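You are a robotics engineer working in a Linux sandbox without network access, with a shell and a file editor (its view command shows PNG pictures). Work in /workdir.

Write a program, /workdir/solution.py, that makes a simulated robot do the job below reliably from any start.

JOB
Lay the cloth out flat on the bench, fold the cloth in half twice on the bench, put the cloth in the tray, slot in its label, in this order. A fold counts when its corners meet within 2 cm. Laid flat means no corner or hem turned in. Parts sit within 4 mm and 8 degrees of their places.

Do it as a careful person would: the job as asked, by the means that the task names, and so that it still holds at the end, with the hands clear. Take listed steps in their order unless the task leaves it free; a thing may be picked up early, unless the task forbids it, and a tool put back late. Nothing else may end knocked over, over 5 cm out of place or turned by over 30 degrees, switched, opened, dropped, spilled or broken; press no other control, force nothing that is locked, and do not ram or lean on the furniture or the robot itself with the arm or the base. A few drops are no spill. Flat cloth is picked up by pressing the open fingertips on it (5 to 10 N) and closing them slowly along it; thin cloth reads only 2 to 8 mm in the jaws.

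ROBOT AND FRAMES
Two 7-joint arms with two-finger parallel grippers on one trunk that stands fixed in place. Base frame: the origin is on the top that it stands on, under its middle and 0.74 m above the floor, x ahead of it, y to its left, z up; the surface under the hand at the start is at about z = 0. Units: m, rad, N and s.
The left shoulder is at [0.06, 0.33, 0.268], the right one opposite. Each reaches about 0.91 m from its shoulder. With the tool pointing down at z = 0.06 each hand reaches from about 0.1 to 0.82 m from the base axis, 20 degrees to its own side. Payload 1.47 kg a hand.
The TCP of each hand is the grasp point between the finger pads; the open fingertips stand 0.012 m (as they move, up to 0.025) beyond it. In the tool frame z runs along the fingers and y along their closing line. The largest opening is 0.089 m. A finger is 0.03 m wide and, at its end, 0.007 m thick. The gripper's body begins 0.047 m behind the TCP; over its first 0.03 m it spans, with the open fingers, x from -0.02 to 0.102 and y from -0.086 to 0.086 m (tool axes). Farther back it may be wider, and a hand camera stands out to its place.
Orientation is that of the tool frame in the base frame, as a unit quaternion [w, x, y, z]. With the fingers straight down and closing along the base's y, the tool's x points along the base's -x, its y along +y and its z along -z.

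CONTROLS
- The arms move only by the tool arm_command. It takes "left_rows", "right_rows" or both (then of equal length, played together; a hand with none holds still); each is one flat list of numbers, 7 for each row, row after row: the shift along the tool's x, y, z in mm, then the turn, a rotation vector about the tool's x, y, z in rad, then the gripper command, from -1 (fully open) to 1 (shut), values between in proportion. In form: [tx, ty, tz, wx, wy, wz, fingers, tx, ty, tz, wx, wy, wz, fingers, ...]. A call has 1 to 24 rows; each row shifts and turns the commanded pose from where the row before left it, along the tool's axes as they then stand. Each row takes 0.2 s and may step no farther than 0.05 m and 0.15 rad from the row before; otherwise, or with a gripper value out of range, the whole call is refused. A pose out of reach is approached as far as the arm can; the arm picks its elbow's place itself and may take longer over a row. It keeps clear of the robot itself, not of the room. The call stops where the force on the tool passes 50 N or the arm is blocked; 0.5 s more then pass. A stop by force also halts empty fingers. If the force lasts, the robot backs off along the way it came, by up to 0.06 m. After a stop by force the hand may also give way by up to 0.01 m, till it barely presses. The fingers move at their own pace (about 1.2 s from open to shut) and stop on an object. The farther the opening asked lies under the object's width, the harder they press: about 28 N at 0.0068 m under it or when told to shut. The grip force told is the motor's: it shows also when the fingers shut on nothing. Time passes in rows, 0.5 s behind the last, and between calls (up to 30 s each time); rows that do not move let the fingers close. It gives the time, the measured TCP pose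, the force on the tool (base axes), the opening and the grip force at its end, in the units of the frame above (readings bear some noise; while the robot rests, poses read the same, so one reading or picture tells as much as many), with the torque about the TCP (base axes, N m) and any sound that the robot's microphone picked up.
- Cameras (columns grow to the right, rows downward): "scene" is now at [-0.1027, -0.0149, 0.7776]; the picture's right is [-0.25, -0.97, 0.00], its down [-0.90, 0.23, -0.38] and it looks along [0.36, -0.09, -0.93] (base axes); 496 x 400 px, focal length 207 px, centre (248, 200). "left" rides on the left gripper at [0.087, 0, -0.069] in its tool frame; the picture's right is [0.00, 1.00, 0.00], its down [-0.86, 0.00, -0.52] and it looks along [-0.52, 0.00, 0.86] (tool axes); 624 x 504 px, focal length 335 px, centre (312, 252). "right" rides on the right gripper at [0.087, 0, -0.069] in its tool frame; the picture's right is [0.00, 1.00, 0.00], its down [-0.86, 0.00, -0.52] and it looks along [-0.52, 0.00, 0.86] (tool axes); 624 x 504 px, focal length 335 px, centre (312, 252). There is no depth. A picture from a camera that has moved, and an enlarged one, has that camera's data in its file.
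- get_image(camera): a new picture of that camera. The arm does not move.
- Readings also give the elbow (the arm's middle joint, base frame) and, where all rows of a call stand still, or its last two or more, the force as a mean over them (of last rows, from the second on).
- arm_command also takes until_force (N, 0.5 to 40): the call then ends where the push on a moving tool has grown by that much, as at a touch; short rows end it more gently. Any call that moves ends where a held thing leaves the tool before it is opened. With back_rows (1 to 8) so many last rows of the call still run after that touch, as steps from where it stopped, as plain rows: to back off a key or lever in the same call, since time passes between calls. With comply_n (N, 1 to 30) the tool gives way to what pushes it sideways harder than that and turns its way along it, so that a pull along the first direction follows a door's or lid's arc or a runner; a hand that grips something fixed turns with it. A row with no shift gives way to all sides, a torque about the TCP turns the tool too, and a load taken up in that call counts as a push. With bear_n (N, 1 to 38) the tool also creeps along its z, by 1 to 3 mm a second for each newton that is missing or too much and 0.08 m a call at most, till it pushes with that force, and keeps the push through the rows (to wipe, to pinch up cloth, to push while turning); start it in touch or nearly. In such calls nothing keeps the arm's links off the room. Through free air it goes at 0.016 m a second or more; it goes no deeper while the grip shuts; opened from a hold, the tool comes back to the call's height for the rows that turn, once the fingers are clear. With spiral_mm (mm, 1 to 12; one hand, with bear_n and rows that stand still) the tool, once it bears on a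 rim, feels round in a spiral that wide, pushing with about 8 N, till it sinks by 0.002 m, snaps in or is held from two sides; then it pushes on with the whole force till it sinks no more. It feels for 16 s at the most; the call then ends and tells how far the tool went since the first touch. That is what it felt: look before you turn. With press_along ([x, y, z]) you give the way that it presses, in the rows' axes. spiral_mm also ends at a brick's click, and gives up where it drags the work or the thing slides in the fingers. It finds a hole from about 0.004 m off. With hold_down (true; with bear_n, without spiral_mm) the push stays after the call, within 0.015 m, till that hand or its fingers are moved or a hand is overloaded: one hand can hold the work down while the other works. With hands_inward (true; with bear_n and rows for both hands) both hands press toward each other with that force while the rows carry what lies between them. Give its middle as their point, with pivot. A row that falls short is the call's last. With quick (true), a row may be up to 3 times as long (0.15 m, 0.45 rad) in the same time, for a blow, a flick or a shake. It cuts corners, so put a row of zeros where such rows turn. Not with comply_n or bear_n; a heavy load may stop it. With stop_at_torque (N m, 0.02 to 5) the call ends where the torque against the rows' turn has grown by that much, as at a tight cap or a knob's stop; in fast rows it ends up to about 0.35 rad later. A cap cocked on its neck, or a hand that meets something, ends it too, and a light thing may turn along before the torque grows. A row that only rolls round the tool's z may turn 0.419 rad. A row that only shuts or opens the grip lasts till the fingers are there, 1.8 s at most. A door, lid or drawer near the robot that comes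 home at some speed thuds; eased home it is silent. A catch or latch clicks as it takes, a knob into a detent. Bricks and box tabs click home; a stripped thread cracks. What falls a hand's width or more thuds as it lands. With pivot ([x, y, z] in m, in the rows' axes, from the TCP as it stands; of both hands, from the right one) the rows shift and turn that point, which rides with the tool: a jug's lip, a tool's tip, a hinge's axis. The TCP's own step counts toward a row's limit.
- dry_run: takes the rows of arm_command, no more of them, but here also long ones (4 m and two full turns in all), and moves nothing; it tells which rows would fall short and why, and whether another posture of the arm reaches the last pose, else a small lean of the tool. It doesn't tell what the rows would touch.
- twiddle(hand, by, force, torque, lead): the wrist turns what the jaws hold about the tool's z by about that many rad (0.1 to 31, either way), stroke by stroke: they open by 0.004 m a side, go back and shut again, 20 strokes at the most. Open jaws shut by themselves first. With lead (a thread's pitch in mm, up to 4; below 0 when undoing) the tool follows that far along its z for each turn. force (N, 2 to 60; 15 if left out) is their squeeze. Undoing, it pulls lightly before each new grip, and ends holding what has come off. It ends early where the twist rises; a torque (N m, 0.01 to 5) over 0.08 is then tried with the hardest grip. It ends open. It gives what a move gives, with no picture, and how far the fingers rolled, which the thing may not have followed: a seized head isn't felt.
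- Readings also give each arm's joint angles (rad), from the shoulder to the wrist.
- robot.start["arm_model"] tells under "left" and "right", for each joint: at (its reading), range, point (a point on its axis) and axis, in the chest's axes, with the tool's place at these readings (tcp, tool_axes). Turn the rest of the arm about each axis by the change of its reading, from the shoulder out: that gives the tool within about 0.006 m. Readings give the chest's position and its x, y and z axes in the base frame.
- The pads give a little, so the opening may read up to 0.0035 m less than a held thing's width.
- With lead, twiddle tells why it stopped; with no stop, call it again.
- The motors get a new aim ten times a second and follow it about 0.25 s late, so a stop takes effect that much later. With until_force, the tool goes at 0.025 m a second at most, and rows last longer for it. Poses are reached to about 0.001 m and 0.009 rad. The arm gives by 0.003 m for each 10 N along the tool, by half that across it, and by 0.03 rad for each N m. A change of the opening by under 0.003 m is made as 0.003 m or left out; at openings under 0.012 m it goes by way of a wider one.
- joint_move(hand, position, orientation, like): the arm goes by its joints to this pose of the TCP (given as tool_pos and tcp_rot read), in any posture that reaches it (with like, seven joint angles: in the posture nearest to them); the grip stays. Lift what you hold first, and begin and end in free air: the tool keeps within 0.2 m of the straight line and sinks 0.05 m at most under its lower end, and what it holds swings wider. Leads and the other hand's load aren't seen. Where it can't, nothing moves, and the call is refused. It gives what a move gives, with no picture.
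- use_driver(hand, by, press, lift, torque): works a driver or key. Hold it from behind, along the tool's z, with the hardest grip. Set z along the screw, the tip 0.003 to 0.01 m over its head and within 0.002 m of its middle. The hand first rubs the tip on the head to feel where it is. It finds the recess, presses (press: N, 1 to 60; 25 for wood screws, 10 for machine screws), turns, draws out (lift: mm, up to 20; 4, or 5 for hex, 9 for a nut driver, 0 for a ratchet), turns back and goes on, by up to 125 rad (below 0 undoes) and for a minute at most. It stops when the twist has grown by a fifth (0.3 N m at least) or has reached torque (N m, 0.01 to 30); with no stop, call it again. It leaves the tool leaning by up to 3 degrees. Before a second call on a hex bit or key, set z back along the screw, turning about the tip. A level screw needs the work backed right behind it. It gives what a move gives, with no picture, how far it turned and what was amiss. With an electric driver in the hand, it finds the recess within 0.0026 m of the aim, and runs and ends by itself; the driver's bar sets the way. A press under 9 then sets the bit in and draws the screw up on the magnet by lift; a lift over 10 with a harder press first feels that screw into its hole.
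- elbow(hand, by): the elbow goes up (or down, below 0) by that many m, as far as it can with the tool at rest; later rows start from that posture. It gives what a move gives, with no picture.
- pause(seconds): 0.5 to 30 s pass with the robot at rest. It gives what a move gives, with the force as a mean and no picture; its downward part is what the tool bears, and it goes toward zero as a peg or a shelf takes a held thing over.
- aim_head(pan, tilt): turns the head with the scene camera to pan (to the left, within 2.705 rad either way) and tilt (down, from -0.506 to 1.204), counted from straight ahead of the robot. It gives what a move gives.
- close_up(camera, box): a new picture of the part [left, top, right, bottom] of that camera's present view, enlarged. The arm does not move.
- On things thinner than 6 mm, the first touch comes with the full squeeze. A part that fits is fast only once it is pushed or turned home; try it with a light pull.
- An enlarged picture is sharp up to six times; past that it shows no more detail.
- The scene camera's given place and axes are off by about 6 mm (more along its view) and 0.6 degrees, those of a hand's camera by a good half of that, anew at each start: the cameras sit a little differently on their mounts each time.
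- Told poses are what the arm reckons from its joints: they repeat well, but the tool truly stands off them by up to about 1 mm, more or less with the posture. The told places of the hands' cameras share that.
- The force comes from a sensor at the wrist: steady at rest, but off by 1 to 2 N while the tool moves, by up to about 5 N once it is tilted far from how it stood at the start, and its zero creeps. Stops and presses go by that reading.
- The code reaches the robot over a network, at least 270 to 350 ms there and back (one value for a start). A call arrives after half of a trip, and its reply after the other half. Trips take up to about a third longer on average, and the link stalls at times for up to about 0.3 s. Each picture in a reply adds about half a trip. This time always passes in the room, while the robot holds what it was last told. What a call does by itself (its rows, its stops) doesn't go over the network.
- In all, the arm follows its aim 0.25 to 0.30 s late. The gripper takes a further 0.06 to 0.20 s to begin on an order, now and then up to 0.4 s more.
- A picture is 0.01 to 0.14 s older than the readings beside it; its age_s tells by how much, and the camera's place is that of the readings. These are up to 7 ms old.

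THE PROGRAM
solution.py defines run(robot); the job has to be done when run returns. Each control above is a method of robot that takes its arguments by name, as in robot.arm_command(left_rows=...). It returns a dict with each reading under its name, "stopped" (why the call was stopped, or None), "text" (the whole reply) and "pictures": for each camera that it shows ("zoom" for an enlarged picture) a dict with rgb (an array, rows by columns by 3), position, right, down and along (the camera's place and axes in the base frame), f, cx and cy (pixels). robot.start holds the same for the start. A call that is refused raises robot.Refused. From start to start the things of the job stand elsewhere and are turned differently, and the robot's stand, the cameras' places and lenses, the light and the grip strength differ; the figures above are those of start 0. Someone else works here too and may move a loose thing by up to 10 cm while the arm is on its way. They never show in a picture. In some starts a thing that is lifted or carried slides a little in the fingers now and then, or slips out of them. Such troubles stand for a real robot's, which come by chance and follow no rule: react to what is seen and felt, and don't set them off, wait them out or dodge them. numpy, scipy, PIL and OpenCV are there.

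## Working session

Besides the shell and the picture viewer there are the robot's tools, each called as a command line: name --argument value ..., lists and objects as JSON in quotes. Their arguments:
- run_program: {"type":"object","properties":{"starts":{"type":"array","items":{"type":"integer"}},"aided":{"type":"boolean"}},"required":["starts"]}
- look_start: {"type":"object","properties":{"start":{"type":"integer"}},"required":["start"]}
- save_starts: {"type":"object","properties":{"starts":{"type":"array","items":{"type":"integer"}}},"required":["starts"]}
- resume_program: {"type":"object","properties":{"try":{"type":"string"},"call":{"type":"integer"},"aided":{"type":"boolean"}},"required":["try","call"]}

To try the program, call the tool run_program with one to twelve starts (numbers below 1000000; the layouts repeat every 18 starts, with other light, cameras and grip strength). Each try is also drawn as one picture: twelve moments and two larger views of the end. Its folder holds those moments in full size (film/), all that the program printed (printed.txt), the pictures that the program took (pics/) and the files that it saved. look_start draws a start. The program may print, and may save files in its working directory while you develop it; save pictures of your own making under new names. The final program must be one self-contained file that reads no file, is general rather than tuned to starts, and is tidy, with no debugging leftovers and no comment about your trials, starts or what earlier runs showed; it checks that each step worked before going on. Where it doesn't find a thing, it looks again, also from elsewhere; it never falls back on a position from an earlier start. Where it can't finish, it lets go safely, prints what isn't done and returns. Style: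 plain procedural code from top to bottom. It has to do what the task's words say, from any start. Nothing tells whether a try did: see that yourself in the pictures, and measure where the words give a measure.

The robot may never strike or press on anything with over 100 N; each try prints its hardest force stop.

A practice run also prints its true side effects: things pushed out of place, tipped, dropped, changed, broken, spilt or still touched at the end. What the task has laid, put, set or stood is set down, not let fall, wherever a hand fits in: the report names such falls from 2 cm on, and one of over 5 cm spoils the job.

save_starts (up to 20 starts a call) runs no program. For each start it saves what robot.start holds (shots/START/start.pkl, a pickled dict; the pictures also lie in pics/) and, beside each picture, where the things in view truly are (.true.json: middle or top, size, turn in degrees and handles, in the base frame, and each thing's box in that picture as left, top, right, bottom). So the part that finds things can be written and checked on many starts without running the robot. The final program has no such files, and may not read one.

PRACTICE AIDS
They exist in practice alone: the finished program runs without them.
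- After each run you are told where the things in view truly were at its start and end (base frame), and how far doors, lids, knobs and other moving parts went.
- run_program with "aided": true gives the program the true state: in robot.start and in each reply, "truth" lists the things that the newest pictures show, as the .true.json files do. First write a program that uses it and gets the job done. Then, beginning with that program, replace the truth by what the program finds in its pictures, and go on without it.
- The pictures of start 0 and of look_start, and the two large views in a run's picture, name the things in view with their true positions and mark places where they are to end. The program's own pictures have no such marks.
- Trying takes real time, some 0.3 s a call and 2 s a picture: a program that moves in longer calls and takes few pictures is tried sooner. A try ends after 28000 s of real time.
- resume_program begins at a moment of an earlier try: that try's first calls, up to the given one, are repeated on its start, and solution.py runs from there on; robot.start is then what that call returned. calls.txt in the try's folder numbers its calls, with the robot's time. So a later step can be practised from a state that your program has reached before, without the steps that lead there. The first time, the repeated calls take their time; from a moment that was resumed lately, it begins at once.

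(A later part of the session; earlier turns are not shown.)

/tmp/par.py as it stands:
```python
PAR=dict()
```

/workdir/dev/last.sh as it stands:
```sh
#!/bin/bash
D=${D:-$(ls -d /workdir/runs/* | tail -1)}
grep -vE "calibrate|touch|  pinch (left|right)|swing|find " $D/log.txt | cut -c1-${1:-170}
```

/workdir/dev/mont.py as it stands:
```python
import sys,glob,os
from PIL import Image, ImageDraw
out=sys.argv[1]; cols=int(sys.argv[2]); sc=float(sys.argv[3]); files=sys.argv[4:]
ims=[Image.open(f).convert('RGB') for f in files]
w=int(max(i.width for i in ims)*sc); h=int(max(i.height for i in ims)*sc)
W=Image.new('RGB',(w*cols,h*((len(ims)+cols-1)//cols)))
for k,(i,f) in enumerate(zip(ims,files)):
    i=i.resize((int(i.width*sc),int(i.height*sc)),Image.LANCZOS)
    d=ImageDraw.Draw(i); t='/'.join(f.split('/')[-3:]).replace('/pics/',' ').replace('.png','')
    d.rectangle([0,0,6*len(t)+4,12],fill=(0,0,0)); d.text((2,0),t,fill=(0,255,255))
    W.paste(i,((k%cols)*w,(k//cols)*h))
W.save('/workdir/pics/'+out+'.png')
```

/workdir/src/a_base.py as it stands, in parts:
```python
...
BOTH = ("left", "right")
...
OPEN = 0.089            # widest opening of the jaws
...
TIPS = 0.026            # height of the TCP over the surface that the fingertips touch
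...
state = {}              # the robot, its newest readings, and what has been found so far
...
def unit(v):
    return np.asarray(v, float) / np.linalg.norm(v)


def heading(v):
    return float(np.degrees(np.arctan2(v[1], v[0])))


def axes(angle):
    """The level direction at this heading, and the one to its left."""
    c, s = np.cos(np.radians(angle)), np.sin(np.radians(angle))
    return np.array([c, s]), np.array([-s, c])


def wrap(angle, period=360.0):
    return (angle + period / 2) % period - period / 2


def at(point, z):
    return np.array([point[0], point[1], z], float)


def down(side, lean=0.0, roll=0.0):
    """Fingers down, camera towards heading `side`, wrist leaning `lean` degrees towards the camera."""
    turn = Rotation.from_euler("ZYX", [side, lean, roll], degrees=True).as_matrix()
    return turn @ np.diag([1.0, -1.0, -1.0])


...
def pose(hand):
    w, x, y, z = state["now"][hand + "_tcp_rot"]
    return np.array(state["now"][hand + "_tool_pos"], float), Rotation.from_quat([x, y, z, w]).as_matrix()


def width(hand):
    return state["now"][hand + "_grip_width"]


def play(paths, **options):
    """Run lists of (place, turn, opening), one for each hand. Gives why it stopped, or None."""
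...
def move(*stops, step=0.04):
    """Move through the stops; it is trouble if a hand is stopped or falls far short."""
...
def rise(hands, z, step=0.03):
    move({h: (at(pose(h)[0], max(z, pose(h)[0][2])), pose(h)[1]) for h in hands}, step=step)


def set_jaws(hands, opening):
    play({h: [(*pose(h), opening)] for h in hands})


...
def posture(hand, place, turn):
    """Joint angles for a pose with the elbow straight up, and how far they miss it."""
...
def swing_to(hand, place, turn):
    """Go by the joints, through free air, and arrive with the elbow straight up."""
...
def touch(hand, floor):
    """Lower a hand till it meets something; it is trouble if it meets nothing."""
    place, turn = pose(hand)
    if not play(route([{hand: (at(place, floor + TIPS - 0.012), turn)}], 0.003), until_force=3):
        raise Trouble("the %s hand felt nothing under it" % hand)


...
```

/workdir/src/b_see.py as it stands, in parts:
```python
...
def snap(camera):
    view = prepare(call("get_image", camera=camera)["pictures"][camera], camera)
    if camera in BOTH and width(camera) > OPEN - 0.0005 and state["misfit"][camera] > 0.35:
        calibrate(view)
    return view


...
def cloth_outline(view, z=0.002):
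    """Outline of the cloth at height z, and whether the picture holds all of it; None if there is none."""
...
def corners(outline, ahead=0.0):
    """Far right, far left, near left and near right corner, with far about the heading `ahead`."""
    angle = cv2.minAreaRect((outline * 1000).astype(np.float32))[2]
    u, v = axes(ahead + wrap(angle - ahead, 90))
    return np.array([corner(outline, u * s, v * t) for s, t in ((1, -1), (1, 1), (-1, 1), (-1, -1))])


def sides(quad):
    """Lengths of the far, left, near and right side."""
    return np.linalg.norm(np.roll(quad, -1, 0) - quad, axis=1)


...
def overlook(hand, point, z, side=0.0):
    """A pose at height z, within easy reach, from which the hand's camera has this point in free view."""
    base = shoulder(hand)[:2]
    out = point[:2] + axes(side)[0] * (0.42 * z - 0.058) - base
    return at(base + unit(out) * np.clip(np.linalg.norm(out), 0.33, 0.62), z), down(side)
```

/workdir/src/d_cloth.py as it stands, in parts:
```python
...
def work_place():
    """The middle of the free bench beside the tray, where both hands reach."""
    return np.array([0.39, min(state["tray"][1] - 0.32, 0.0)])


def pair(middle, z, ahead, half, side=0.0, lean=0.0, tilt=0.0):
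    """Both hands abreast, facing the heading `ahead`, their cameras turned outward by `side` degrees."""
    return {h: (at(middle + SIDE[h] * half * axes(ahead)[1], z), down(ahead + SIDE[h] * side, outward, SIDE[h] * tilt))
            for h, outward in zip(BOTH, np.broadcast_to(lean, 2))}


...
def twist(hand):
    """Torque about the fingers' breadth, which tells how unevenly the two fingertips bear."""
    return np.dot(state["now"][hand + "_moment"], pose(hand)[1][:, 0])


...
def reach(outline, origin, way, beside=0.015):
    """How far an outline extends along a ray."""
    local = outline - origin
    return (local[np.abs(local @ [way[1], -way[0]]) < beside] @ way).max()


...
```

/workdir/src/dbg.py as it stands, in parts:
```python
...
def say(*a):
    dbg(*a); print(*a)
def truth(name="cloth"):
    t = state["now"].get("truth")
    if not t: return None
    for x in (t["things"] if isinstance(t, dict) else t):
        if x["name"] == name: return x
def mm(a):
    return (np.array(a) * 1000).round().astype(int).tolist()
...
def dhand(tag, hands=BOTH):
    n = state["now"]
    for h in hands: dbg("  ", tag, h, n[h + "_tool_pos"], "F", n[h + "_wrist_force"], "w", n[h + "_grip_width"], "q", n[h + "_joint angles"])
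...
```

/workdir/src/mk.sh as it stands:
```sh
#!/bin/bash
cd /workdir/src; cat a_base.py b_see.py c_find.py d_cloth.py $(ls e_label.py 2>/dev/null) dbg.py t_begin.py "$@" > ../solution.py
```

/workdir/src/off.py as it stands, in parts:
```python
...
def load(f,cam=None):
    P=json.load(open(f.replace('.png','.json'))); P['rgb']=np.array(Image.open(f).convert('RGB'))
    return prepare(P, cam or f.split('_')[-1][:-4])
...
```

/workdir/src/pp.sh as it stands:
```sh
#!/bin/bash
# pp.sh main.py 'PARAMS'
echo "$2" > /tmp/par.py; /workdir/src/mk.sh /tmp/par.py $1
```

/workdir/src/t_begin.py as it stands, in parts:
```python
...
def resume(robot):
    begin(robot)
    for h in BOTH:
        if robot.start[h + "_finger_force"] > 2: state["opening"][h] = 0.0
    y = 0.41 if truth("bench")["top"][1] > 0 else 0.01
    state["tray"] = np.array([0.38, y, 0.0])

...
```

View /workdir/pics/m.png

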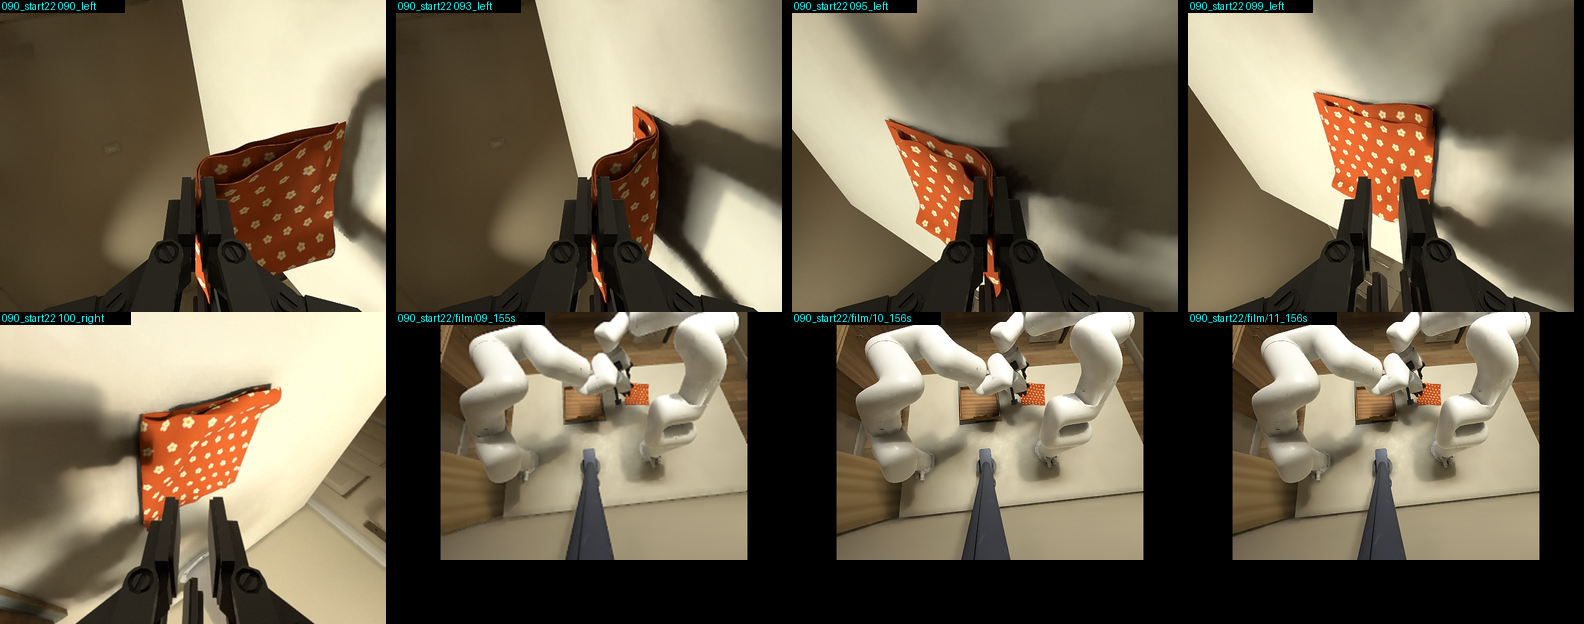

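```bash
cd /workdir; tail -1 runs/090_start22/calls.txt; cat >> src/dbg.py <<'E'
def local(tag, u, cam="left"):
    snap(cam); C = np.array(truth()["own_corners"]); D = np.linalg.norm(C[:, None] - C[None], axis=2); R = C - C.mean(0)
    say("%-8s" % tag, "along", mm(R[:, :2] @ u), "lat", mm(R[:, :2] @ [-u[1], u[0]]), "z", mm(R[:, 2]), "max %.0f top %.0f" % (D.max() * 1000, truth()["top_z"] * 1000))
E
cat > src/t_c.py <<'E'

def run(robot):
    resume(robot)
    P = dict(W0=0.04, DEPTH=0.03, TILT=9, ROLL=30, F=7, Z=0.085); P.update(PAR); W0 = P["W0"]
    guess = np.array(truth()["centre"][:2])
    rise(BOTH, 0.14)
    move({"right": (at(work_place() + [0.03, -0.17], 0.28), down(-20))})
    move({"left": (*overlook("left", guess + [0, 0.03], 0.16, 170), OPEN)})
    outline = cloth_outline(snap("left"), 0.006)[0]
    quad = corners(outline, 90); ahead = heading(quad[1] - quad[0]) - 90; u, v = axes(ahead)
    local("packet", u); say(mm(sides(quad)), "%.0f" % ahead)
    origin = (quad[0] + quad[1]) / 2 - 0.05 * u
    edge = origin + reach(outline, origin, u) * u
    spot = edge + (W0 / 2 - P["DEPTH"] + TIPS * np.sin(np.radians(P["TILT"]))) * u
    turn = lambda way, tilt: down(way + 90, 0, tilt)
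    move({"left": (at(spot, 0.07), turn(ahead, P["TILT"]), W0)}, {"left": (at(spot, 0.045), turn(ahead, P["TILT"]))}, step=0.02)
    touch("left", 0.0)
    play({"left": [(*pose("left"), W0)] * 3}, bear_n=P["F"]); local("pressed", u)
    steps = list(np.linspace(W0, 0.012, 4)) + [0.0] * 3
    play({"left": [(pose("left")[0] - at(u, 0) * (W0 - max(w, 0.008)) / 2, pose("left")[1], w) for w in steps]}, bear_n=P["F"])
    local("pinched", u); say("w", mm(width("left")))
    tray, facing = state["tray"][:2], 90 + wrap(state["tray"][2], 90); u = axes(facing)[0]
    move({"left": (at(spot, 0.05), turn(ahead, P["TILT"]))}, {"left": (at(tray - 0.15 * u, P["Z"]), turn(facing, P["ROLL"]))}, step=0.012)
    local("lifted", u); snap("right")
    move({"left": (at(tray - 0.05 * u, P["Z"]), turn(facing, P["ROLL"]))}, step=0.012)
    local("rim", u)
    move({"left": (at(tray + 0.0 * u, 0.075), turn(facing, P["ROLL"]))}, {"left": (at(tray + 0.06 * u, 0.055), turn(facing, 15))}, step=0.012)
    local("in", u); say("w", mm(width("left")))
    set_jaws(["left"], 0.022)
    rise(["left"], 0.12, 0.012)
    move({"left": (*overlook("left", tray, 0.2, 180), OPEN)})
    local("end", u)
E
src/pp.sh t_c.py 'PAR=dict()'
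```

```text
76 155.8 s get_image
```

resume_program --try "090_start22" --call 76 --aided true

```text
start 22: the program crashed; ended at 166 s after 6 calls; force stops 0; side effects: none; picture: runs/091_start22/film.png
truly, at the start (base frame, m): cloth middle [0.213, -0.71, 0.006], its own corners [[0.334, -0.832, 0.003], [0.365, -0.625, 0.005], [0.075, -0.61, 0.001], [0.068, -0.747, 0.001]], 59% lying open; bench top [0.225, -0.22, 0.0], turned 90.0 degrees; tray top [0.38, 0.01, 0.014], turned 90.0 degrees; label card middle [0.55, -0.03, 0.035], turned 90.0 degrees; tray middle [0.38, 0.01, 0.037], turned 90.0 degrees; fabric project board middle [0.42, 0.01, 0.012], turned 90.0 degrees
truly, at the end (base frame, m): cloth middle [0.416, -0.324, 0.004], its own corners [[0.334, -0.379, 0.001], [0.338, -0.381, 0.004], [0.332, -0.386, 0.003], [0.342, -0.383, 0.002]], 27% lying open; bench top [0.225, -0.22, 0.0], turned 90.0 degrees; tray middle [0.38, 0.01, 0.037], turned 90.0 degrees; fabric project board middle [0.42, 0.01, 0.012], turned 90.0 degrees
packet   along [3, 1, -4, 0] lat [3, -1, 4, -6] z [-2, 2, 0, 0] max 10 top 24
[154, 145, 161, 160] 80
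Traceback (most recent call last):
  File "solution.py", line 669, in run
    move({"left": (at(spot, 0.07), turn(ahead, P["TILT"]), W0)}, {"left": (at(spot, 0.045), turn(ahead, P["TILT"]))}, step=0.02)
    ~~~~^^^^^^^^^^^^^^^^^^^^^^^^^^^^^^^^^^^^^^^^^^^^^^^^^^^^^^^^^^^^^^^^^^^^^^^^^^^^^^^^^^^^^^^^^^^^^^^^^^^^^^^^^^^^^^^^^^^^^^^^
  File "solution.py", line 122, in move
    raise Trouble("the %s hand did not get there (%s)" % (hand, stopped or "out of reach"))
<run_path>.Trouble: the left hand did not get there (out of reach)
```

```bash
cd /workdir; D=$(ls -d runs/* | tail -1); python3 dev/mont.py m 4 0.62 $(ls $D/pics/*.png | tail -n 8); dev/last.sh 200 | grep -E "apart|short|STOP| q "
```

```text
[162] short left [ 0.3619 -0.2116  0.16  ] [ 0.0096 -0.0132 -0.0167]
[166] short left [ 0.4257 -0.2568  0.045 ] [-0.0538  0.0319  0.0971]
```

View /workdir/pics/m.png

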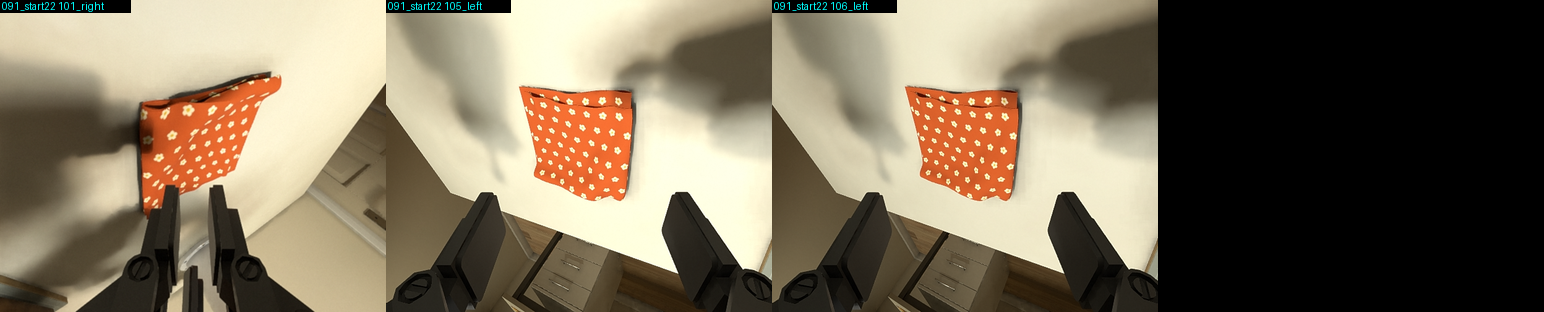

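```bash
cd /workdir; python3 - <<'E'
import pickle,numpy as np
s=pickle.load(open('shots/0/start.pkl','rb'))
for h in ('left','right'):
    a=s['arm_model'][h]; print(h, np.round(a['range'],2).tolist()); print(np.round(a['point'],3).tolist())
E
python3 - <<'E'
import re
s=open('/workdir/src/t_c.py').read()
s=s.replace('''    move({"right": (at(work_place() + [0.03, -0.17], 0.28), down(-20))})
    move({"left": (*overlook("left", guess + [0, 0.03], 0.16, 170), OPEN)})''','''    dhand("risen"); swing_to("right", at(work_place() + [0.03, -0.17], 0.28), down(-20))
    swing_to("left", *overlook("left", guess + [0, 0.03], 0.16, 170)); dhand("swung"); set_jaws(["left"], OPEN)''')
open('/workdir/src/t_c.py','w').write(s)
E
src/pp.sh t_c.py 'PAR=dict()'
```

```text
left [[-3.05, 3.05], [-2.02, 2.06], [-3.05, 3.05], [-0.05, 3.16], [-3.05, 3.05], [-1.66, 3.11], [-3.05, 3.05]]
[[0.06, 0.33, 0.0], [0.06, 0.33, 0.0], [0.086, 0.301, 0.29], [0.119, 0.26, 0.283], [0.338, -0.009, 0.335], [0.338, -0.009, 0.335], [0.386, -0.068, 0.238]]
right [[-3.05, 3.05], [-2.02, 2.06], [-3.05, 3.05], [-0.05, 3.16], [-3.05, 3.05], [-1.66, 3.11], [-3.05, 3.05]]
[[0.06, -0.33, 0.0], [0.06, -0.33, 0.0], [-0.019, -0.192, 0.246], [0.024, -0.21, 0.27], [0.327, -0.38, 0.324], [0.327, -0.38, 0.324], [0.39, -0.421, 0.226]]
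```

resume_program --try "090_start22" --call 76 --aided true

```text
start 22: the program ran to its end; ended at 197 s after 23 calls; force stops 0; side effects: none; picture: runs/092_start22/film.png
truly, at the start (base frame, m): cloth middle [0.213, -0.71, 0.006], its own corners [[0.334, -0.832, 0.003], [0.365, -0.625, 0.005], [0.075, -0.61, 0.001], [0.068, -0.747, 0.001]], 59% lying open; bench top [0.225, -0.22, 0.0], turned 90.0 degrees; tray top [0.38, 0.01, 0.014], turned 90.0 degrees; label card middle [0.55, -0.03, 0.035], turned 90.0 degrees; tray middle [0.38, 0.01, 0.037], turned 90.0 degrees; fabric project board middle [0.42, 0.01, 0.012], turned 90.0 degrees
truly, at the end (base frame, m): cloth middle [0.39, 0.013, 0.018], its own corners [[0.318, -0.065, 0.015], [0.334, -0.055, 0.019], [0.336, -0.069, 0.019], [0.329, -0.065, 0.016]], 27% lying open; bench top [0.225, -0.22, 0.0], turned 90.0 degrees; tray top [0.38, 0.01, 0.014], turned 90.0 degrees; label card middle [0.55, -0.03, 0.035], turned 90.0 degrees; tray middle [0.38, 0.01, 0.037], turned 90.0 degrees; fabric project board middle [0.42, 0.01, 0.012], turned 90.0 degrees
packet   along [3, 1, -4, 0] lat [3, -1, 4, -6] z [-2, 2, 0, 0] max 10 top 24
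[150, 146, 156, 156] 80
pressed  along [3, 1, -4, 0] lat [3, -1, 4, -6] z [-2, 2, 0, 0] max 10 top 24
pinched  along [1, 6, -7, -1] lat [4, 0, 2, -6] z [-2, 1, 1, -1] max 13 top 29
w 3
lifted   along [-2, 9, -5, -3] lat [4, 0, 0, -5] z [-2, 1, 1, -2] max 13 top 79
rim      along [-2, 9, -3, -3] lat [8, -3, -3, -2] z [-2, 2, 0, 0] max 16 top 80
in       along [-2, 9, -4, -2] lat [11, -5, -7, 1] z [-2, 2, 2, -1] max 20 top 51
w 3
end      along [-2, 8, -6, -2] lat [11, -5, -7, 0] z [-2, 2, 2, -1] max 19 top 43
```

```bash
cd /workdir; D=$(ls -d runs/* | tail -1); python3 dev/mont.py m 4 0.62 $(ls $D/pics/*.png | tail -n 8); dev/last.sh 200 | grep -E "apart|short|STOP| q "
```

```text
[157]    risen left [0.3727, -0.2283, 0.1404] F [-0.6, 0.2, -0.2] w 0.016 q [1.346, 0.442, -0.347, 1.913, 1.1, 0.468, 3.068]
[157]    risen right [0.4798, -0.2474, 0.1409] F [-0.2, -0.2, 0.0] w 0.016 q [0.044, 0.391, 0.408, 1.85, -0.497, 1.522, 0.744]
[166]    swung left [0.3617, -0.2124, 0.1601] F [-0.2, 0.1, 0.3] w 0.016 q [1.021, 0.572, 0.056, 1.449, -0.035, 1.122, -2.231]
[166]    swung right [0.4199, -0.4803, 0.2799] F [0.3, 0.4, -0.3] w 0.016 q [-0.428, -0.295, 0.03, 2.192, 0.009, 1.246, -0.058]
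```

View /workdir/pics/m.png

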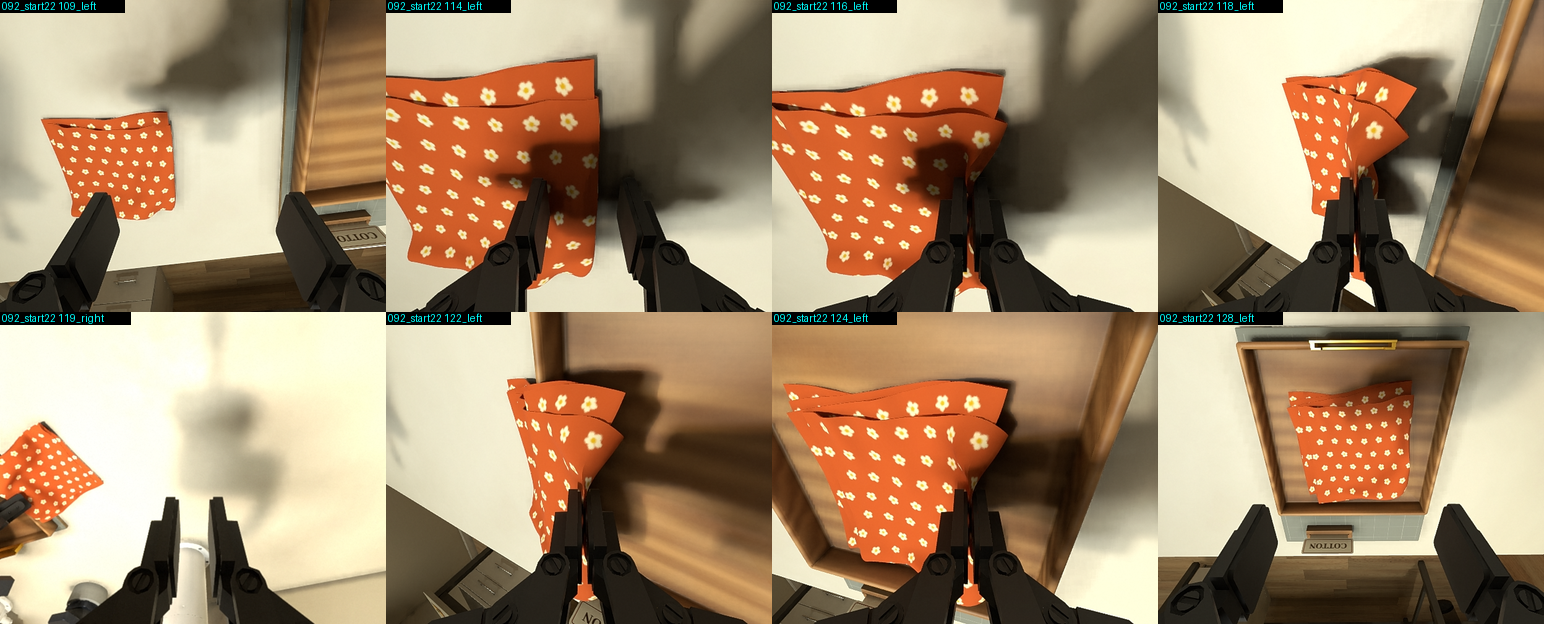

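```bash
cd /workdir; ls runs | tail -3; cat src/t_c.py
```

```text
090_start22
091_start22
092_start22

def run(robot):
    resume(robot)
    P = dict(W0=0.04, DEPTH=0.03, TILT=9, ROLL=30, F=7, Z=0.085); P.update(PAR); W0 = P["W0"]
    guess = np.array(truth()["centre"][:2])
    rise(BOTH, 0.14)
    dhand("risen"); swing_to("right", at(work_place() + [0.03, -0.17], 0.28), down(-20))
    swing_to("left", *overlook("left", guess + [0, 0.03], 0.16, 170)); dhand("swung"); set_jaws(["left"], OPEN)
    outline = cloth_outline(snap("left"), 0.006)[0]
    quad = corners(outline, 90); ahead = heading(quad[1] - quad[0]) - 90; u, v = axes(ahead)
    local("packet", u); say(mm(sides(quad)), "%.0f" % ahead)
    origin = (quad[0] + quad[1]) / 2 - 0.05 * u
    edge = origin + reach(outline, origin, u) * u
    spot = edge + (W0 / 2 - P["DEPTH"] + TIPS * np.sin(np.radians(P["TILT"]))) * u
    turn = lambda way, tilt: down(way + 90, 0, tilt)
    move({"left": (at(spot, 0.07), turn(ahead, P["TILT"]), W0)}, {"left": (at(spot, 0.045), turn(ahead, P["TILT"]))}, step=0.02)
    touch("left", 0.0)
    play({"left": [(*pose("left"), W0)] * 3}, bear_n=P["F"]); local("pressed", u)
    steps = list(np.linspace(W0, 0.012, 4)) + [0.0] * 3
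    play({"left": [(pose("left")[0] - at(u, 0) * (W0 - max(w, 0.008)) / 2, pose("left")[1], w) for w in steps]}, bear_n=P["F"])
    local("pinched", u); say("w", mm(width("left")))
    tray, facing = state["tray"][:2], 90 + wrap(state["tray"][2], 90); u = axes(facing)[0]
    move({"left": (at(spot, 0.05), turn(ahead, P["TILT"]))}, {"left": (at(tray - 0.15 * u, P["Z"]), turn(facing, P["ROLL"]))}, step=0.012)
    local("lifted", u); snap("right")
    move({"left": (at(tray - 0.05 * u, P["Z"]), turn(facing, P["ROLL"]))}, step=0.012)
    local("rim", u)
    move({"left": (at(tray + 0.0 * u, 0.075), turn(facing, P["ROLL"]))}, {"left": (at(tray + 0.06 * u, 0.055), turn(facing, 15))}, step=0.012)
    local("in", u); say("w", mm(width("left")))
    set_jaws(["left"], 0.022)
    rise(["left"], 0.12, 0.012)
    move({"left": (*overlook("left", tray, 0.2, 180), OPEN)})
    local("end", u)
```

```bash
cd /workdir; sed -n '77,86p' runs/092_start22/calls.txt; cat > src/t_c.py <<'E'

def run(robot):
    resume(robot)
    P = dict(W0=0.04, DEPTH=0.03, TILT=9, ROLL=30, F=16, Z=0.085, LEAN=0, OFF=0.0); P.update(PAR); W0 = P["W0"]
    outline = cloth_outline(snap("left"), 0.006)[0]
    quad = corners(outline, 90); ahead = heading(quad[1] - quad[0]) - 90; u, v = axes(ahead)
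    origin = (quad[0] + quad[1]) / 2 - 0.05 * u + P["OFF"] * v
    edge = origin + reach(outline, origin, u) * u
    spot = edge + (W0 / 2 - P["DEPTH"] + TIPS * np.sin(np.radians(P["TILT"]))) * u
    turn = lambda way, tilt: down(way + 90, P["LEAN"], tilt)
    move({"left": (at(spot, 0.07), turn(ahead, P["TILT"]), W0)}, {"left": (at(spot, 0.045), turn(ahead, P["TILT"]))}, step=0.02)
    free = twist("left"); touch("left", 0.0)
    play({"left": [(*pose("left"), W0)] * 3}, bear_n=P["F"]); say("uneven %.2f z %.1f" % ((twist("left") - free) / (P["F"] * W0 / 2), pose("left")[0][2] * 1000))
    steps = list(np.linspace(W0, 0.012, 4)) + [0.0] * 3
    play({"left": [(pose("left")[0] - P.get("STILL", 1) * at(u, 0) * (W0 - max(w, 0.008)) / 2, pose("left")[1], w) for w in steps]}, bear_n=P["F"])
    local("pinched", u); say("w", mm(width("left")))
    tray, facing = state["tray"][:2], 90 + wrap(state["tray"][2], 90); u = axes(facing)[0]
    move({"left": (at(spot, 0.05), turn(ahead, P["TILT"]))}, {"left": (at(tray - 0.15 * u, P["Z"]), turn(facing, P["ROLL"]))}, step=0.012)
    local("lifted", u)
    move({"left": (at(tray - 0.05 * u, P["Z"]), turn(facing, P["ROLL"]))}, {"left": (at(tray + 0.0 * u, 0.075), turn(facing, P["ROLL"]))}, {"left": (at(tray + 0.06 * u, 0.055), turn(facing, 15))}, step=0.012)
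    set_jaws(["left"], 0.022)
    rise(["left"], 0.12, 0.012)
    local("end", u)
E
src/pp.sh t_c.py 'PAR=dict()'
```

```text
77 157.3 s arm_command
78 159.4 s joint_move
79 166.4 s joint_move
80 168.5 s arm_command
81 168.8 s get_image
82 169.5 s get_image
83 172.2 s arm_command
84 174.8 s arm_command
85 176.3 s arm_command
86 176.6 s get_image
```

resume_program --try "092_start22" --call 81 --aided true

```text
start 22: the program ran to its end; ended at 192 s after 12 calls; force stops 0; side effects: none; picture: runs/093_start22/film.png
truly, at the start (base frame, m): cloth middle [0.213, -0.71, 0.006], its own corners [[0.334, -0.832, 0.003], [0.365, -0.625, 0.005], [0.075, -0.61, 0.001], [0.068, -0.747, 0.001]], 59% lying open; bench top [0.225, -0.22, 0.0], turned 90.0 degrees; tray top [0.38, 0.01, 0.014], turned 90.0 degrees; label card middle [0.55, -0.03, 0.035], turned 90.0 degrees; tray middle [0.38, 0.01, 0.037], turned 90.0 degrees; fabric project board middle [0.42, 0.01, 0.012], turned 90.0 degrees
truly, at the end (base frame, m): cloth middle [0.388, 0.012, 0.018], its own corners [[0.317, -0.067, 0.015], [0.326, -0.052, 0.019], [0.328, -0.067, 0.019], [0.329, -0.065, 0.016]], 26% lying open; bench top [0.225, -0.22, 0.0], turned 90.0 degrees; tray top [0.38, 0.01, 0.014], turned 90.0 degrees; label card middle [0.55, -0.03, 0.035], turned 90.0 degrees; tray middle [0.38, 0.01, 0.037], turned 90.0 degrees; fabric project board middle [0.42, 0.01, 0.012], turned 90.0 degrees
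uneven -1.57 z 28.1
pinched  along [2, 5, -6, -1] lat [3, -1, 3, -5] z [-2, 2, 0, 0] max 12 top 25
w 7
lifted   along [-2, 10, -6, -3] lat [4, 2, 1, -6] z [-2, 1, 1, -2] max 15 top 70
end      along [-4, 11, -4, -2] lat [8, -1, -3, -4] z [-2, 2, 2, -1] max 18 top 47
```

```bash
cd /workdir; src/pp.sh t_c.py 'PAR=dict(W0=0.026, DEPTH=0.018, TILT=12, F=12)'
```

```text
(no output)
```

resume_program --try "092_start22" --call 81 --aided true

```text
start 22: the program ran to its end; ended at 192 s after 12 calls; force stops 0; side effects: none; picture: runs/094_start22/film.png
truly, at the start (base frame, m): cloth middle [0.213, -0.71, 0.006], its own corners [[0.334, -0.832, 0.003], [0.365, -0.625, 0.005], [0.075, -0.61, 0.001], [0.068, -0.747, 0.001]], 59% lying open; bench top [0.225, -0.22, 0.0], turned 90.0 degrees; tray top [0.38, 0.01, 0.014], turned 90.0 degrees; label card middle [0.55, -0.03, 0.035], turned 90.0 degrees; tray middle [0.38, 0.01, 0.037], turned 90.0 degrees; fabric project board middle [0.42, 0.01, 0.012], turned 90.0 degrees
truly, at the end (base frame, m): cloth middle [0.38, 0.006, 0.018], its own corners [[0.307, -0.063, 0.015], [0.308, -0.057, 0.018], [0.304, -0.064, 0.017], [0.314, -0.062, 0.016]], 26% lying open; bench top [0.225, -0.22, 0.0], turned 90.0 degrees; tray top [0.38, 0.01, 0.014], turned 90.0 degrees; label card middle [0.55, -0.03, 0.035], turned 90.0 degrees; tray middle [0.38, 0.01, 0.037], turned 90.0 degrees; fabric project board middle [0.42, 0.01, 0.012], turned 90.0 degrees
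uneven -1.74 z 29.0
pinched  along [3, 1, -5, 1] lat [3, -1, 3, -6] z [-2, 2, 0, 0] max 11 top 24
w 5
lifted   along [3, 1, -5, 0] lat [3, -1, 3, -6] z [-2, 2, 0, 0] max 10 top 74
end      along [-2, 4, -3, -1] lat [1, 0, 4, -6] z [-2, 1, 1, -1] max 10 top 40
```

```bash
cd /workdir; src/pp.sh t_c.py 'PAR=dict(W0=0.06, DEPTH=0.05, TILT=6, F=16)'
```

```text
(no output)
```

resume_program --try "092_start22" --call 81 --aided true

```text
start 22: the program ran to its end; ended at 193 s after 12 calls; force stops 0; side effects: none; picture: runs/095_start22/film.png
truly, at the start (base frame, m): cloth middle [0.213, -0.71, 0.006], its own corners [[0.334, -0.832, 0.003], [0.365, -0.625, 0.005], [0.075, -0.61, 0.001], [0.068, -0.747, 0.001]], 59% lying open; bench top [0.225, -0.22, 0.0], turned 90.0 degrees; tray top [0.38, 0.01, 0.014], turned 90.0 degrees; label card middle [0.55, -0.03, 0.035], turned 90.0 degrees; tray middle [0.38, 0.01, 0.037], turned 90.0 degrees; fabric project board middle [0.42, 0.01, 0.012], turned 90.0 degrees
truly, at the end (base frame, m): cloth middle [0.382, 0.025, 0.019], its own corners [[0.309, -0.049, 0.015], [0.311, -0.032, 0.018], [0.311, -0.047, 0.018], [0.318, -0.047, 0.016]], 25% lying open; bench top [0.225, -0.22, 0.0], turned 90.0 degrees; tray top [0.38, 0.01, 0.014], turned 90.0 degrees; label card middle [0.55, -0.03, 0.035], turned 90.0 degrees; tray middle [0.38, 0.01, 0.037], turned 90.0 degrees; fabric project board middle [0.42, 0.01, 0.012], turned 90.0 degrees
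uneven -1.21 z 24.4
pinched  along [3, 3, -5, 0] lat [3, 0, 3, -6] z [-2, 2, 0, 0] max 10 top 30
w 10
lifted   along [-1, 10, -6, -3] lat [2, 3, 2, -7] z [-2, 1, 1, -1] max 17 top 78
end      along [-5, 12, -3, -3] lat [3, 1, 1, -6] z [-2, 1, 1, -1] max 17 top 42
```

```bash
cd /workdir; python3 dev/mont.py m 4 0.62 $(for d in $(ls -d runs/* | tail -3); do ls $d/pics/*.png | tail -n 4; done)
```

```text
(no output)
```

View /workdir/pics/m.png

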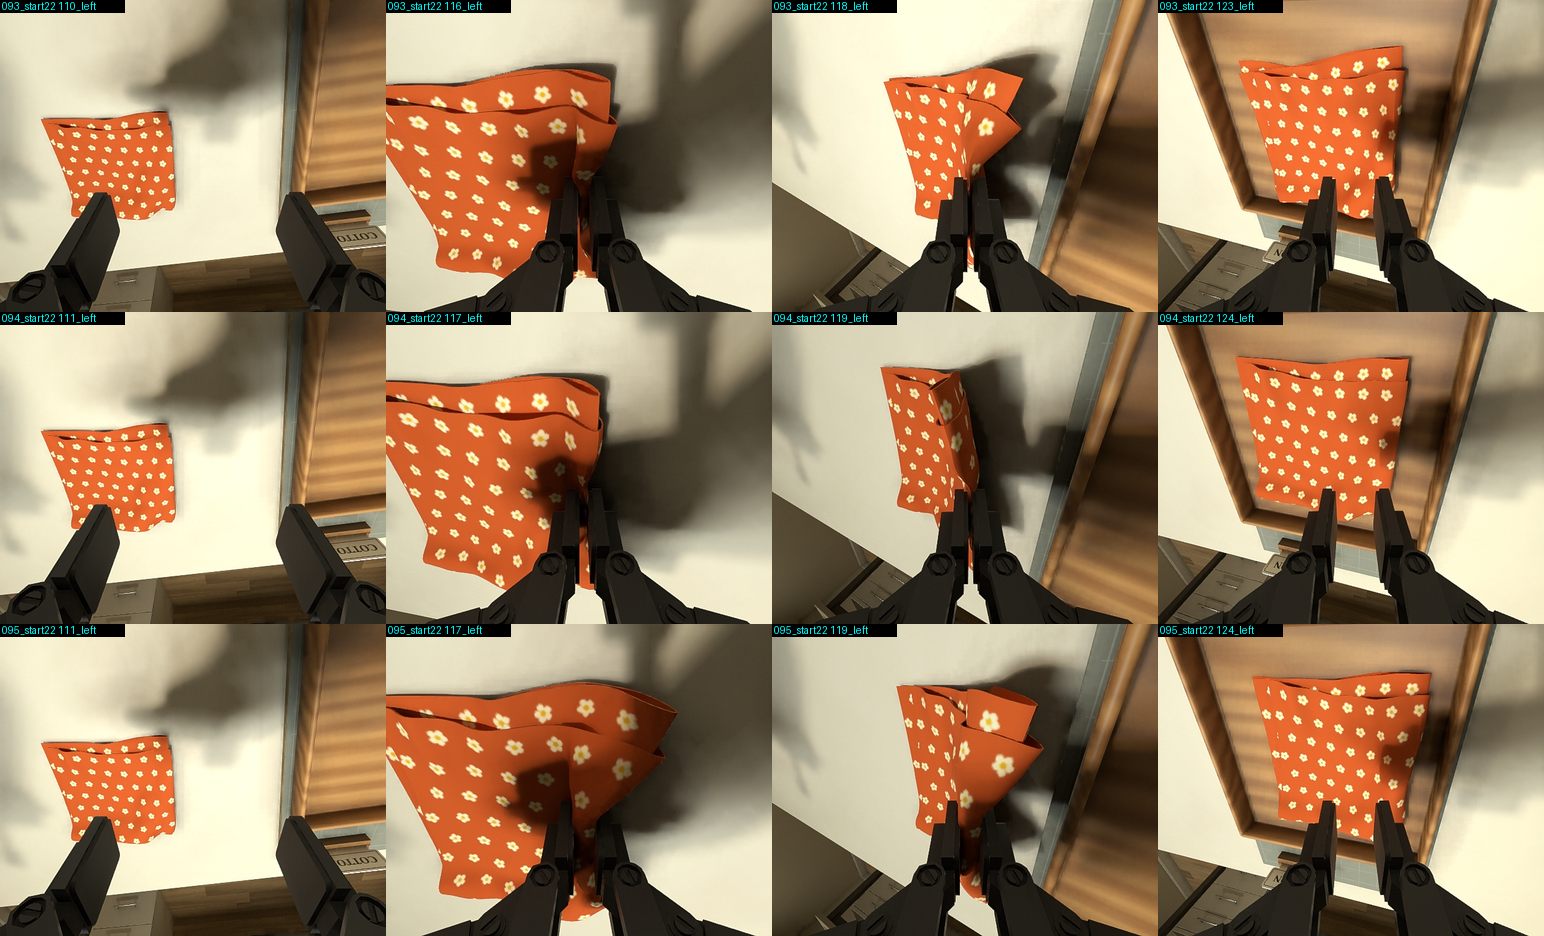

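```bash
cd /workdir; cat > dev/kin.py <<'E'
import pickle, sys, numpy as np
exec(open('/workdir/src/a_base.py').read()); exec(open('/workdir/src/d_cloth.py').read())
class R: pass
def load(n):
    r = R(); r.start = pickle.load(open('/workdir/shots/%d/start.pkl' % n, 'rb')); state['robot'] = r
def follow(hand, place, turn, q):
    start = state["robot"].start; arm = start["arm_model"][hand]
    def miss(angles):
        spin, shift = np.eye(3), np.array(start["chest position"], float)
        for axis, point, change in zip(arm["axis"], np.array(arm["point"]), angles - arm["at"]):
            joint = Rotation.from_rotvec(unit(axis) * change).as_matrix()
            spin, shift = spin @ joint, shift + spin @ (point - joint @ point)
        error = Rotation.from_matrix(np.array(arm["tool_axes"]) @ spin.T @ turn).as_rotvec()
        return np.r_[spin @ arm["tcp"] + shift - place, 0.1 * error, 0.005 * angles[2]]
    fit = least_squares(miss, q); return fit.x, np.abs(fit.fun[:6]).max()
def walk(stops, n=6):
    for h in stops[0]:
        q = posture(h, *stops[0][h])[0]; Q = [q]; worst = 0
        for a, b in zip(stops, stops[1:]):
            rv = Rotation.from_matrix(a[h][1].T @ b[h][1]).as_rotvec()
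            for s in np.arange(1, n + 1) / n:
                q, m = follow(h, a[h][0] + (b[h][0] - a[h][0]) * s, a[h][1] @ Rotation.from_rotvec(rv * s).as_matrix(), q); Q.append(q); worst = max(worst, m)
        Q = np.array(Q); print("   %-5s" % h, "miss %.4f" % worst, " ".join("q%d[%.2f,%.2f]" % (i + 1, Q[:, i].min(), Q[:, i].max()) for i in (1, 3, 4, 5, 6)))
if __name__ == "__main__":
    load(0); L = (8, 14); half = 0.055
    for y0 in (-0.31, 0.0):
      for H, end in ((30, (0.45, 0.0)), (45, (0.44, 0.03)), (60, (0.42, 0.05)), (75, (0.41, 0.05))):
        middle = np.array([0.41, y0 + 0.06]); u = axes(H)[0]; top = np.array(end) + [0, y0] - 0.18 * u; T = 70
        st = [pair(middle, 0.03, 0, half, 90, L), pair(middle, 0.19, 0, half, 90, L)]
        st += [pair(middle + (top - middle) * s, 0.19 - 0.03 * s, H * s, half, 90, L, T * min(1, 1.5 * s)) for s in (0.33, 0.67, 1)]
        st += [pair(top + f * u, z, H, half, 90, L, t) for f, z, t in ((0.11, 0.085, T), (0.18, 0.045, 40), (0.205, 0.1, 40))]
        print(y0, H, top.round(3)); walk(st)
E
python3 dev/kin.py
```

```text
-0.31 30 [ 0.294 -0.4  ]
   left  miss 0.0000 q2[0.49,1.33] q4[0.66,1.65] q5[0.09,1.25] q6[0.67,1.76] q7[2.44,2.58]
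   right miss 0.0000 q2[-0.35,0.81] q4[1.54,2.65] q5[-0.45,0.54] q6[0.49,2.02] q7[1.01,1.35]
-0.31 45 [ 0.313 -0.407]
   left  miss 0.0000 q2[0.49,1.01] q4[1.04,1.65] q5[0.09,1.43] q6[0.67,1.53] q7[2.29,2.57]
   right miss 0.0000 q2[-0.35,0.77] q4[1.60,2.65] q5[-0.59,0.54] q6[0.49,2.00] q7[0.93,1.35]
-0.31 60 [ 0.33  -0.416]
   left  miss 0.0000 q2[0.49,0.88] q4[1.15,1.83] q5[0.09,1.68] q6[0.62,1.36] q7[2.17,2.61]
   right miss 0.0000 q2[-0.35,0.70] q4[1.72,2.65] q5[-0.73,0.54] q6[0.49,1.96] q7[0.86,1.35]
-0.31 75 [ 0.363 -0.434]
   left  miss 0.0000 q2[0.48,0.84] q4[1.17,1.94] q5[0.09,2.01] q6[0.38,1.30] q7[2.06,2.71]
   right miss 0.0000 q2[-0.35,0.63] q4[1.78,2.65] q5[-0.91,0.54] q6[0.49,1.92] q7[0.76,1.35]
0.0 30 [ 0.294 -0.09 ]
   left  miss 0.0000 q2[-0.20,0.68] q4[1.83,2.52] q5[0.16,1.02] q6[0.39,1.77] q7[1.81,2.05]
   right miss 0.0000 q2[-0.01,1.26] q4[0.74,2.32] q5[0.12,0.51] q6[0.37,2.37] q7[1.41,2.10]
0.0 45 [ 0.313 -0.097]
   left  miss 0.0000 q2[-0.20,0.53] q4[2.01,2.52] q5[0.16,1.23] q6[0.39,1.66] q7[1.81,2.10]
   right miss 0.0073 q2[-0.01,1.60] q4[-0.02,2.32] q5[-0.07,0.51] q6[0.37,2.50] q7[1.24,2.10]
0.0 60 [ 0.33  -0.106]
   left  miss 0.0000 q2[-0.20,0.39] q4[2.10,2.52] q5[0.16,1.50] q6[0.39,1.55] q7[1.81,2.16]
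   right miss 0.0087 q2[-0.01,1.45] q4[0.27,2.32] q5[-0.27,0.51] q6[0.37,2.51] q7[0.97,2.10]
0.0 75 [ 0.363 -0.124]
   left  miss 0.0000 q2[-0.20,0.29] q4[2.12,2.65] q5[0.16,1.82] q6[0.39,1.43] q7[1.78,2.24]
   right miss 0.0068 q2[-0.01,1.47] q4[0.24,2.32] q5[-0.49,0.51] q6[0.37,2.46] q7[0.74,2.10]
```

```bash
cd /workdir; cat src/t_lab2.py; cat runs/031*/printed.txt | head -40; ls runs/031*/pics | head -30
```

```text
def run(robot):
    begin(robot)
    H = np.array([0.272, 0.01]); K = np.array([0.55, -0.03]); R = down(-90); h = "left"
    swing_to(h, at(K, 0.16), R)
    move({h: (at(K, 0.11), R, 0.03)}); v = snap(h)
    move({h: (at(K, 0.067), R)}, step=0.015)
    set_jaws([h], 0); dhand("shut", [h])
    v = snap(h); dbg(truth("label card"))
    move({h: (at(K, 0.13), R)}, step=0.012); dhand("up", [h])
    move({h: (at(H, 0.14), R)}); v = snap(h); dbg(truth("label card"))
    for off in [(0, 0), (0, 0.0015), (0, 0.003), (0.0015, 0), (-0.0015, 0), (0, -0.0015), (0.001,0.001)]:
        move({h: (at(H + off, 0.128), R)}, step=0.01)
        if off == (0, 0): v = snap(h); dzoom(h, v, at(H, 0.07), 260)
        s = play(route([{h: (at(H + off, 0.092), R)}], 0.002), until_force=4)
        dhand(str(off), [h]); 
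        v = snap(h); dbg(truth("label card"), truth("tray"))
        move({h: (at(pose(h)[0], 0.128), R)}, step=0.01)
    for off in [(0.002, 0.002), (-0.002, -0.002)]:
        move({h: (at(H + off, 0.128), R)}, step=0.01)
        s = play(route([{h: (at(H + off, 0.092), R)}], 0.002), until_force=3)
        dhand(str(off), [h])
        for k in range(2):
            play({h: [(*pose(h), 0)] * 3}, bear_n=8, spiral_mm=4); dbg(state["now"]["text"][:600]); dhand("spiral", [h])
            if pose(h)[0][2] < 0.1: break
        v = snap(h); dbg(truth("label card"), truth("tray"))
        if off[0] > 0: move({h: (at(pose(h)[0], 0.128), R)}, step=0.01)
    set_jaws([h], 0.03)
    move({h: (at(pose(h)[0], 0.15), R)}, step=0.01)
    move({h: (at(H + [0.05, 0], 0.12), down(0), OPEN)})
    v = snap(h); dzoom(h, v, at(H, 0.07), 260); dbg(truth("label card"), truth("tray"))
[2] swing left [ 0.55 -0.03  0.16] [0.627, 0.527, 0.007, 1.52, -0.005, 1.096, -0.934] None
[8]    shut left [0.5499, -0.0299, 0.0667] F [0.0, -0.1, -0.3] w 0.0017 q [0.618, 0.646, 0.019, 1.613, -0.014, 0.885, -0.935]
[8] {'name': 'label card', 'centre': [0.55, -0.03, 0.035], 'size': [0.082, 0.053, 0.002], 'yaw': 90.0, 'tilt': 90, 'foot_top_z': [0.009, 0.062]}
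[11]    up left [0.5503, -0.0298, 0.1298] F [-0.4, 0.0, 0.0] w 0.0017 q [0.611, 0.562, 0.028, 1.552, -0.014, 1.035, -0.929]
[13] {'name': 'label card', 'centre': [0.272, 0.01, 0.105], 'size': [0.082, 0.053, 0.002], 'yaw': 90.0, 'tilt': 90, 'foot_top_z': [0.078, 0.131]}
[18]    (0, 0) left [0.2724, 0.0093, 0.1203] F [-0.2, 0.2, 0.6] w 0.0017 q [0.778, -0.117, 0.206, 2.506, 0.035, 0.75, -0.609]
[18] {'name': 'label card', 'centre': [0.272, 0.009, 0.086], 'size': [0.082, 0.053, 0.002], 'yaw': 90.0, 'tilt': 90, 'foot_top_z': [0.06, 0.113]} {'name': 'tray', 'top': [0.38, 0.01, 0.014], 'size': [0.208, 0.208], 'yaw': 90.0}
[25]    (0, 0.0015) left [0.2716, 0.0115, 0.0993] F [-0.4, -0.3, 0.6] w 0.0017 q [0.775, -0.073, 0.211, 2.536, 0.024, 0.679, -0.602]
[25] {'name': 'label card', 'centre': [0.272, 0.011, 0.065], 'size': [0.082, 0.053, 0.002], 'yaw': 90.0, 'tilt': 90, 'foot_top_z': [0.039, 0.092]} {'name': 'tray', 'top': [0.38, 0.01, 0.014], 'size': [0.208, 0.208], 'yaw': 90.0}
[30]    (0, 0.003) left [0.2723, 0.0122, 0.1203] F [-0.3, -0.2, 0.7] w 0.0017 q [0.771, -0.126, 0.211, 2.515, 0.038, 0.75, -0.614]
[30] {'name': 'label card', 'centre': [0.272, 0.012, 0.086], 'size': [0.082, 0.053, 0.002], 'yaw': 90.0, 'tilt': 90, 'foot_top_z': [0.06, 0.113]} {'name': 'tray', 'top': [0.38, 0.01, 0.014], 'size': [0.208, 0.208], 'yaw': 90.0}
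[35]    (0.0015, 0) left [0.2736, 0.0094, 0.1203] F [-0.2, 0.2, 0.6] w 0.0017 q [0.77, -0.115, 0.213, 2.505, 0.035, 0.75, -0.613]
[35] {'name': 'label card', 'centre': [0.273, 0.009, 0.086], 'size': [0.082, 0.053, 0.002], 'yaw': 90.0, 'tilt': 90, 'foot_top_z': [0.06, 0.113]} {'name': 'tray', 'top': [0.38, 0.01, 0.014], 'size': [0.208, 0.208], 'yaw': 90.0}
[42]    (-0.0015, 0) left [0.2709, 0.0099, 0.0993] F [-0.1, 0.2, 0.4] w 0.0017 q [0.768, -0.072, 0.222, 2.532, 0.024, 0.681, -0.599]
[42] {'name': 'label card', 'centre': [0.271, 0.01, 0.065], 'size': [0.082, 0.053, 0.002], 'yaw': 90.0, 'tilt': 90, 'foot_top_z': [0.039, 0.092]} {'name': 'tray', 'top': [0.38, 0.01, 0.014], 'size': [0.208, 0.208], 'yaw': 90.0}
[47]    (0, -0.0015) left [0.2719, 0.0088, 0.1205] F [-0.2, -0.3, 0.5] w 0.0017 q [0.766, -0.115, 0.222, 2.505, 0.037, 0.75, -0.618]
[47] {'name': 'label card', 'centre': [0.272, 0.009, 0.086], 'size': [0.082, 0.053, 0.002], 'yaw': 90.0, 'tilt': 90, 'foot_top_z': [0.06, 0.113]} {'name': 'tray', 'top': [0.38, 0.01, 0.014], 'size': [0.208, 0.208], 'yaw': 90.0}
[51]    (0.001, 0.001) left [0.2734, 0.0111, 0.1203] F [-0.5, 0.1, 0.8] w 0.0017 q [0.763, -0.12, 0.22, 2.51, 0.038, 0.75, -0.616]
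[51] {'name': 'label card', 'centre': [0.273, 0.011, 0.086], 'size': [0.082, 0.053, 0.002], 'yaw': 90.0, 'tilt': 90, 'foot_top_z': [0.06, 0.113]} {'name': 'tray', 'top': [0.38, 0.01, 0.014], 'size': [0.208, 0.208], 'yaw': 90.0}
[56]    (0.002, 0.002) left [0.2743, 0.0122, 0.1204] F [-0.2, -0.2, 0.4] w 0.0017 q [0.759, -0.12, 0.218, 2.512, 0.038, 0.75, -0.62]
[64] STOP stopped in row 3 (left hand): it sank and bears again, or is held from two sides; the commanded pose is now the measured one
[64] time: 63.9
left_tool_pos: [0.2777, 0.0121, 0.0816]
left_tcp_rot: [-0.004, -0.705, 0.709, 0.001]
left_wrist_force: [0.2, -0.3, 1.1]
left_mean force: [-0.8, 0.14, 4.99]
left_moment: [0.04, -0.05, 0.0]
left_grip_width: 0.0017
left_finger_force: 23.9
left_joint angles: [0.745, -0.019, 0.222, 2.538, 0.021, 0.621, -0.628]
left_elbow: [0.0858, 0.29, 0.562]
right_tool_pos: [0.3904, -0.4211, 0.3447]
right_tcp_rot: [0.0, 0.001, 1.0, 0.0]
right_wrist_force: [0.0, 0.1, 0.1]
right_mean force: [0.05, -0.04, 0.03]
right_moment: [-0.01, 0.0, 0.0]
right_grip_width: 0.0888
right_finger_force: 0.1
right_joint an
[64]    spiral left [0.2777, 0.0121, 0.0816] F [0.2, -0.3, 1.1] w 0.0017 q [0.745, -0.019, 0.222, 2.538, 0.021, 0.621, -0.628]
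000_left.json
000_left.png
000_right.json
000_right.png
000_scene.json
000_scene.png
003_left.json
003_left.png
007_left.json
007_left.png
011_left.json
011_left.png
013_left.json
013_left.png
014_zoom.json
014_zoom.png
016_left.json
016_left.png
022_left.json
022_left.png
027_left.json
027_left.png
031_left.json
031_left.png
037_left.json
037_left.png
042_left.json
042_left.png
046_left.json
046_left.png
```

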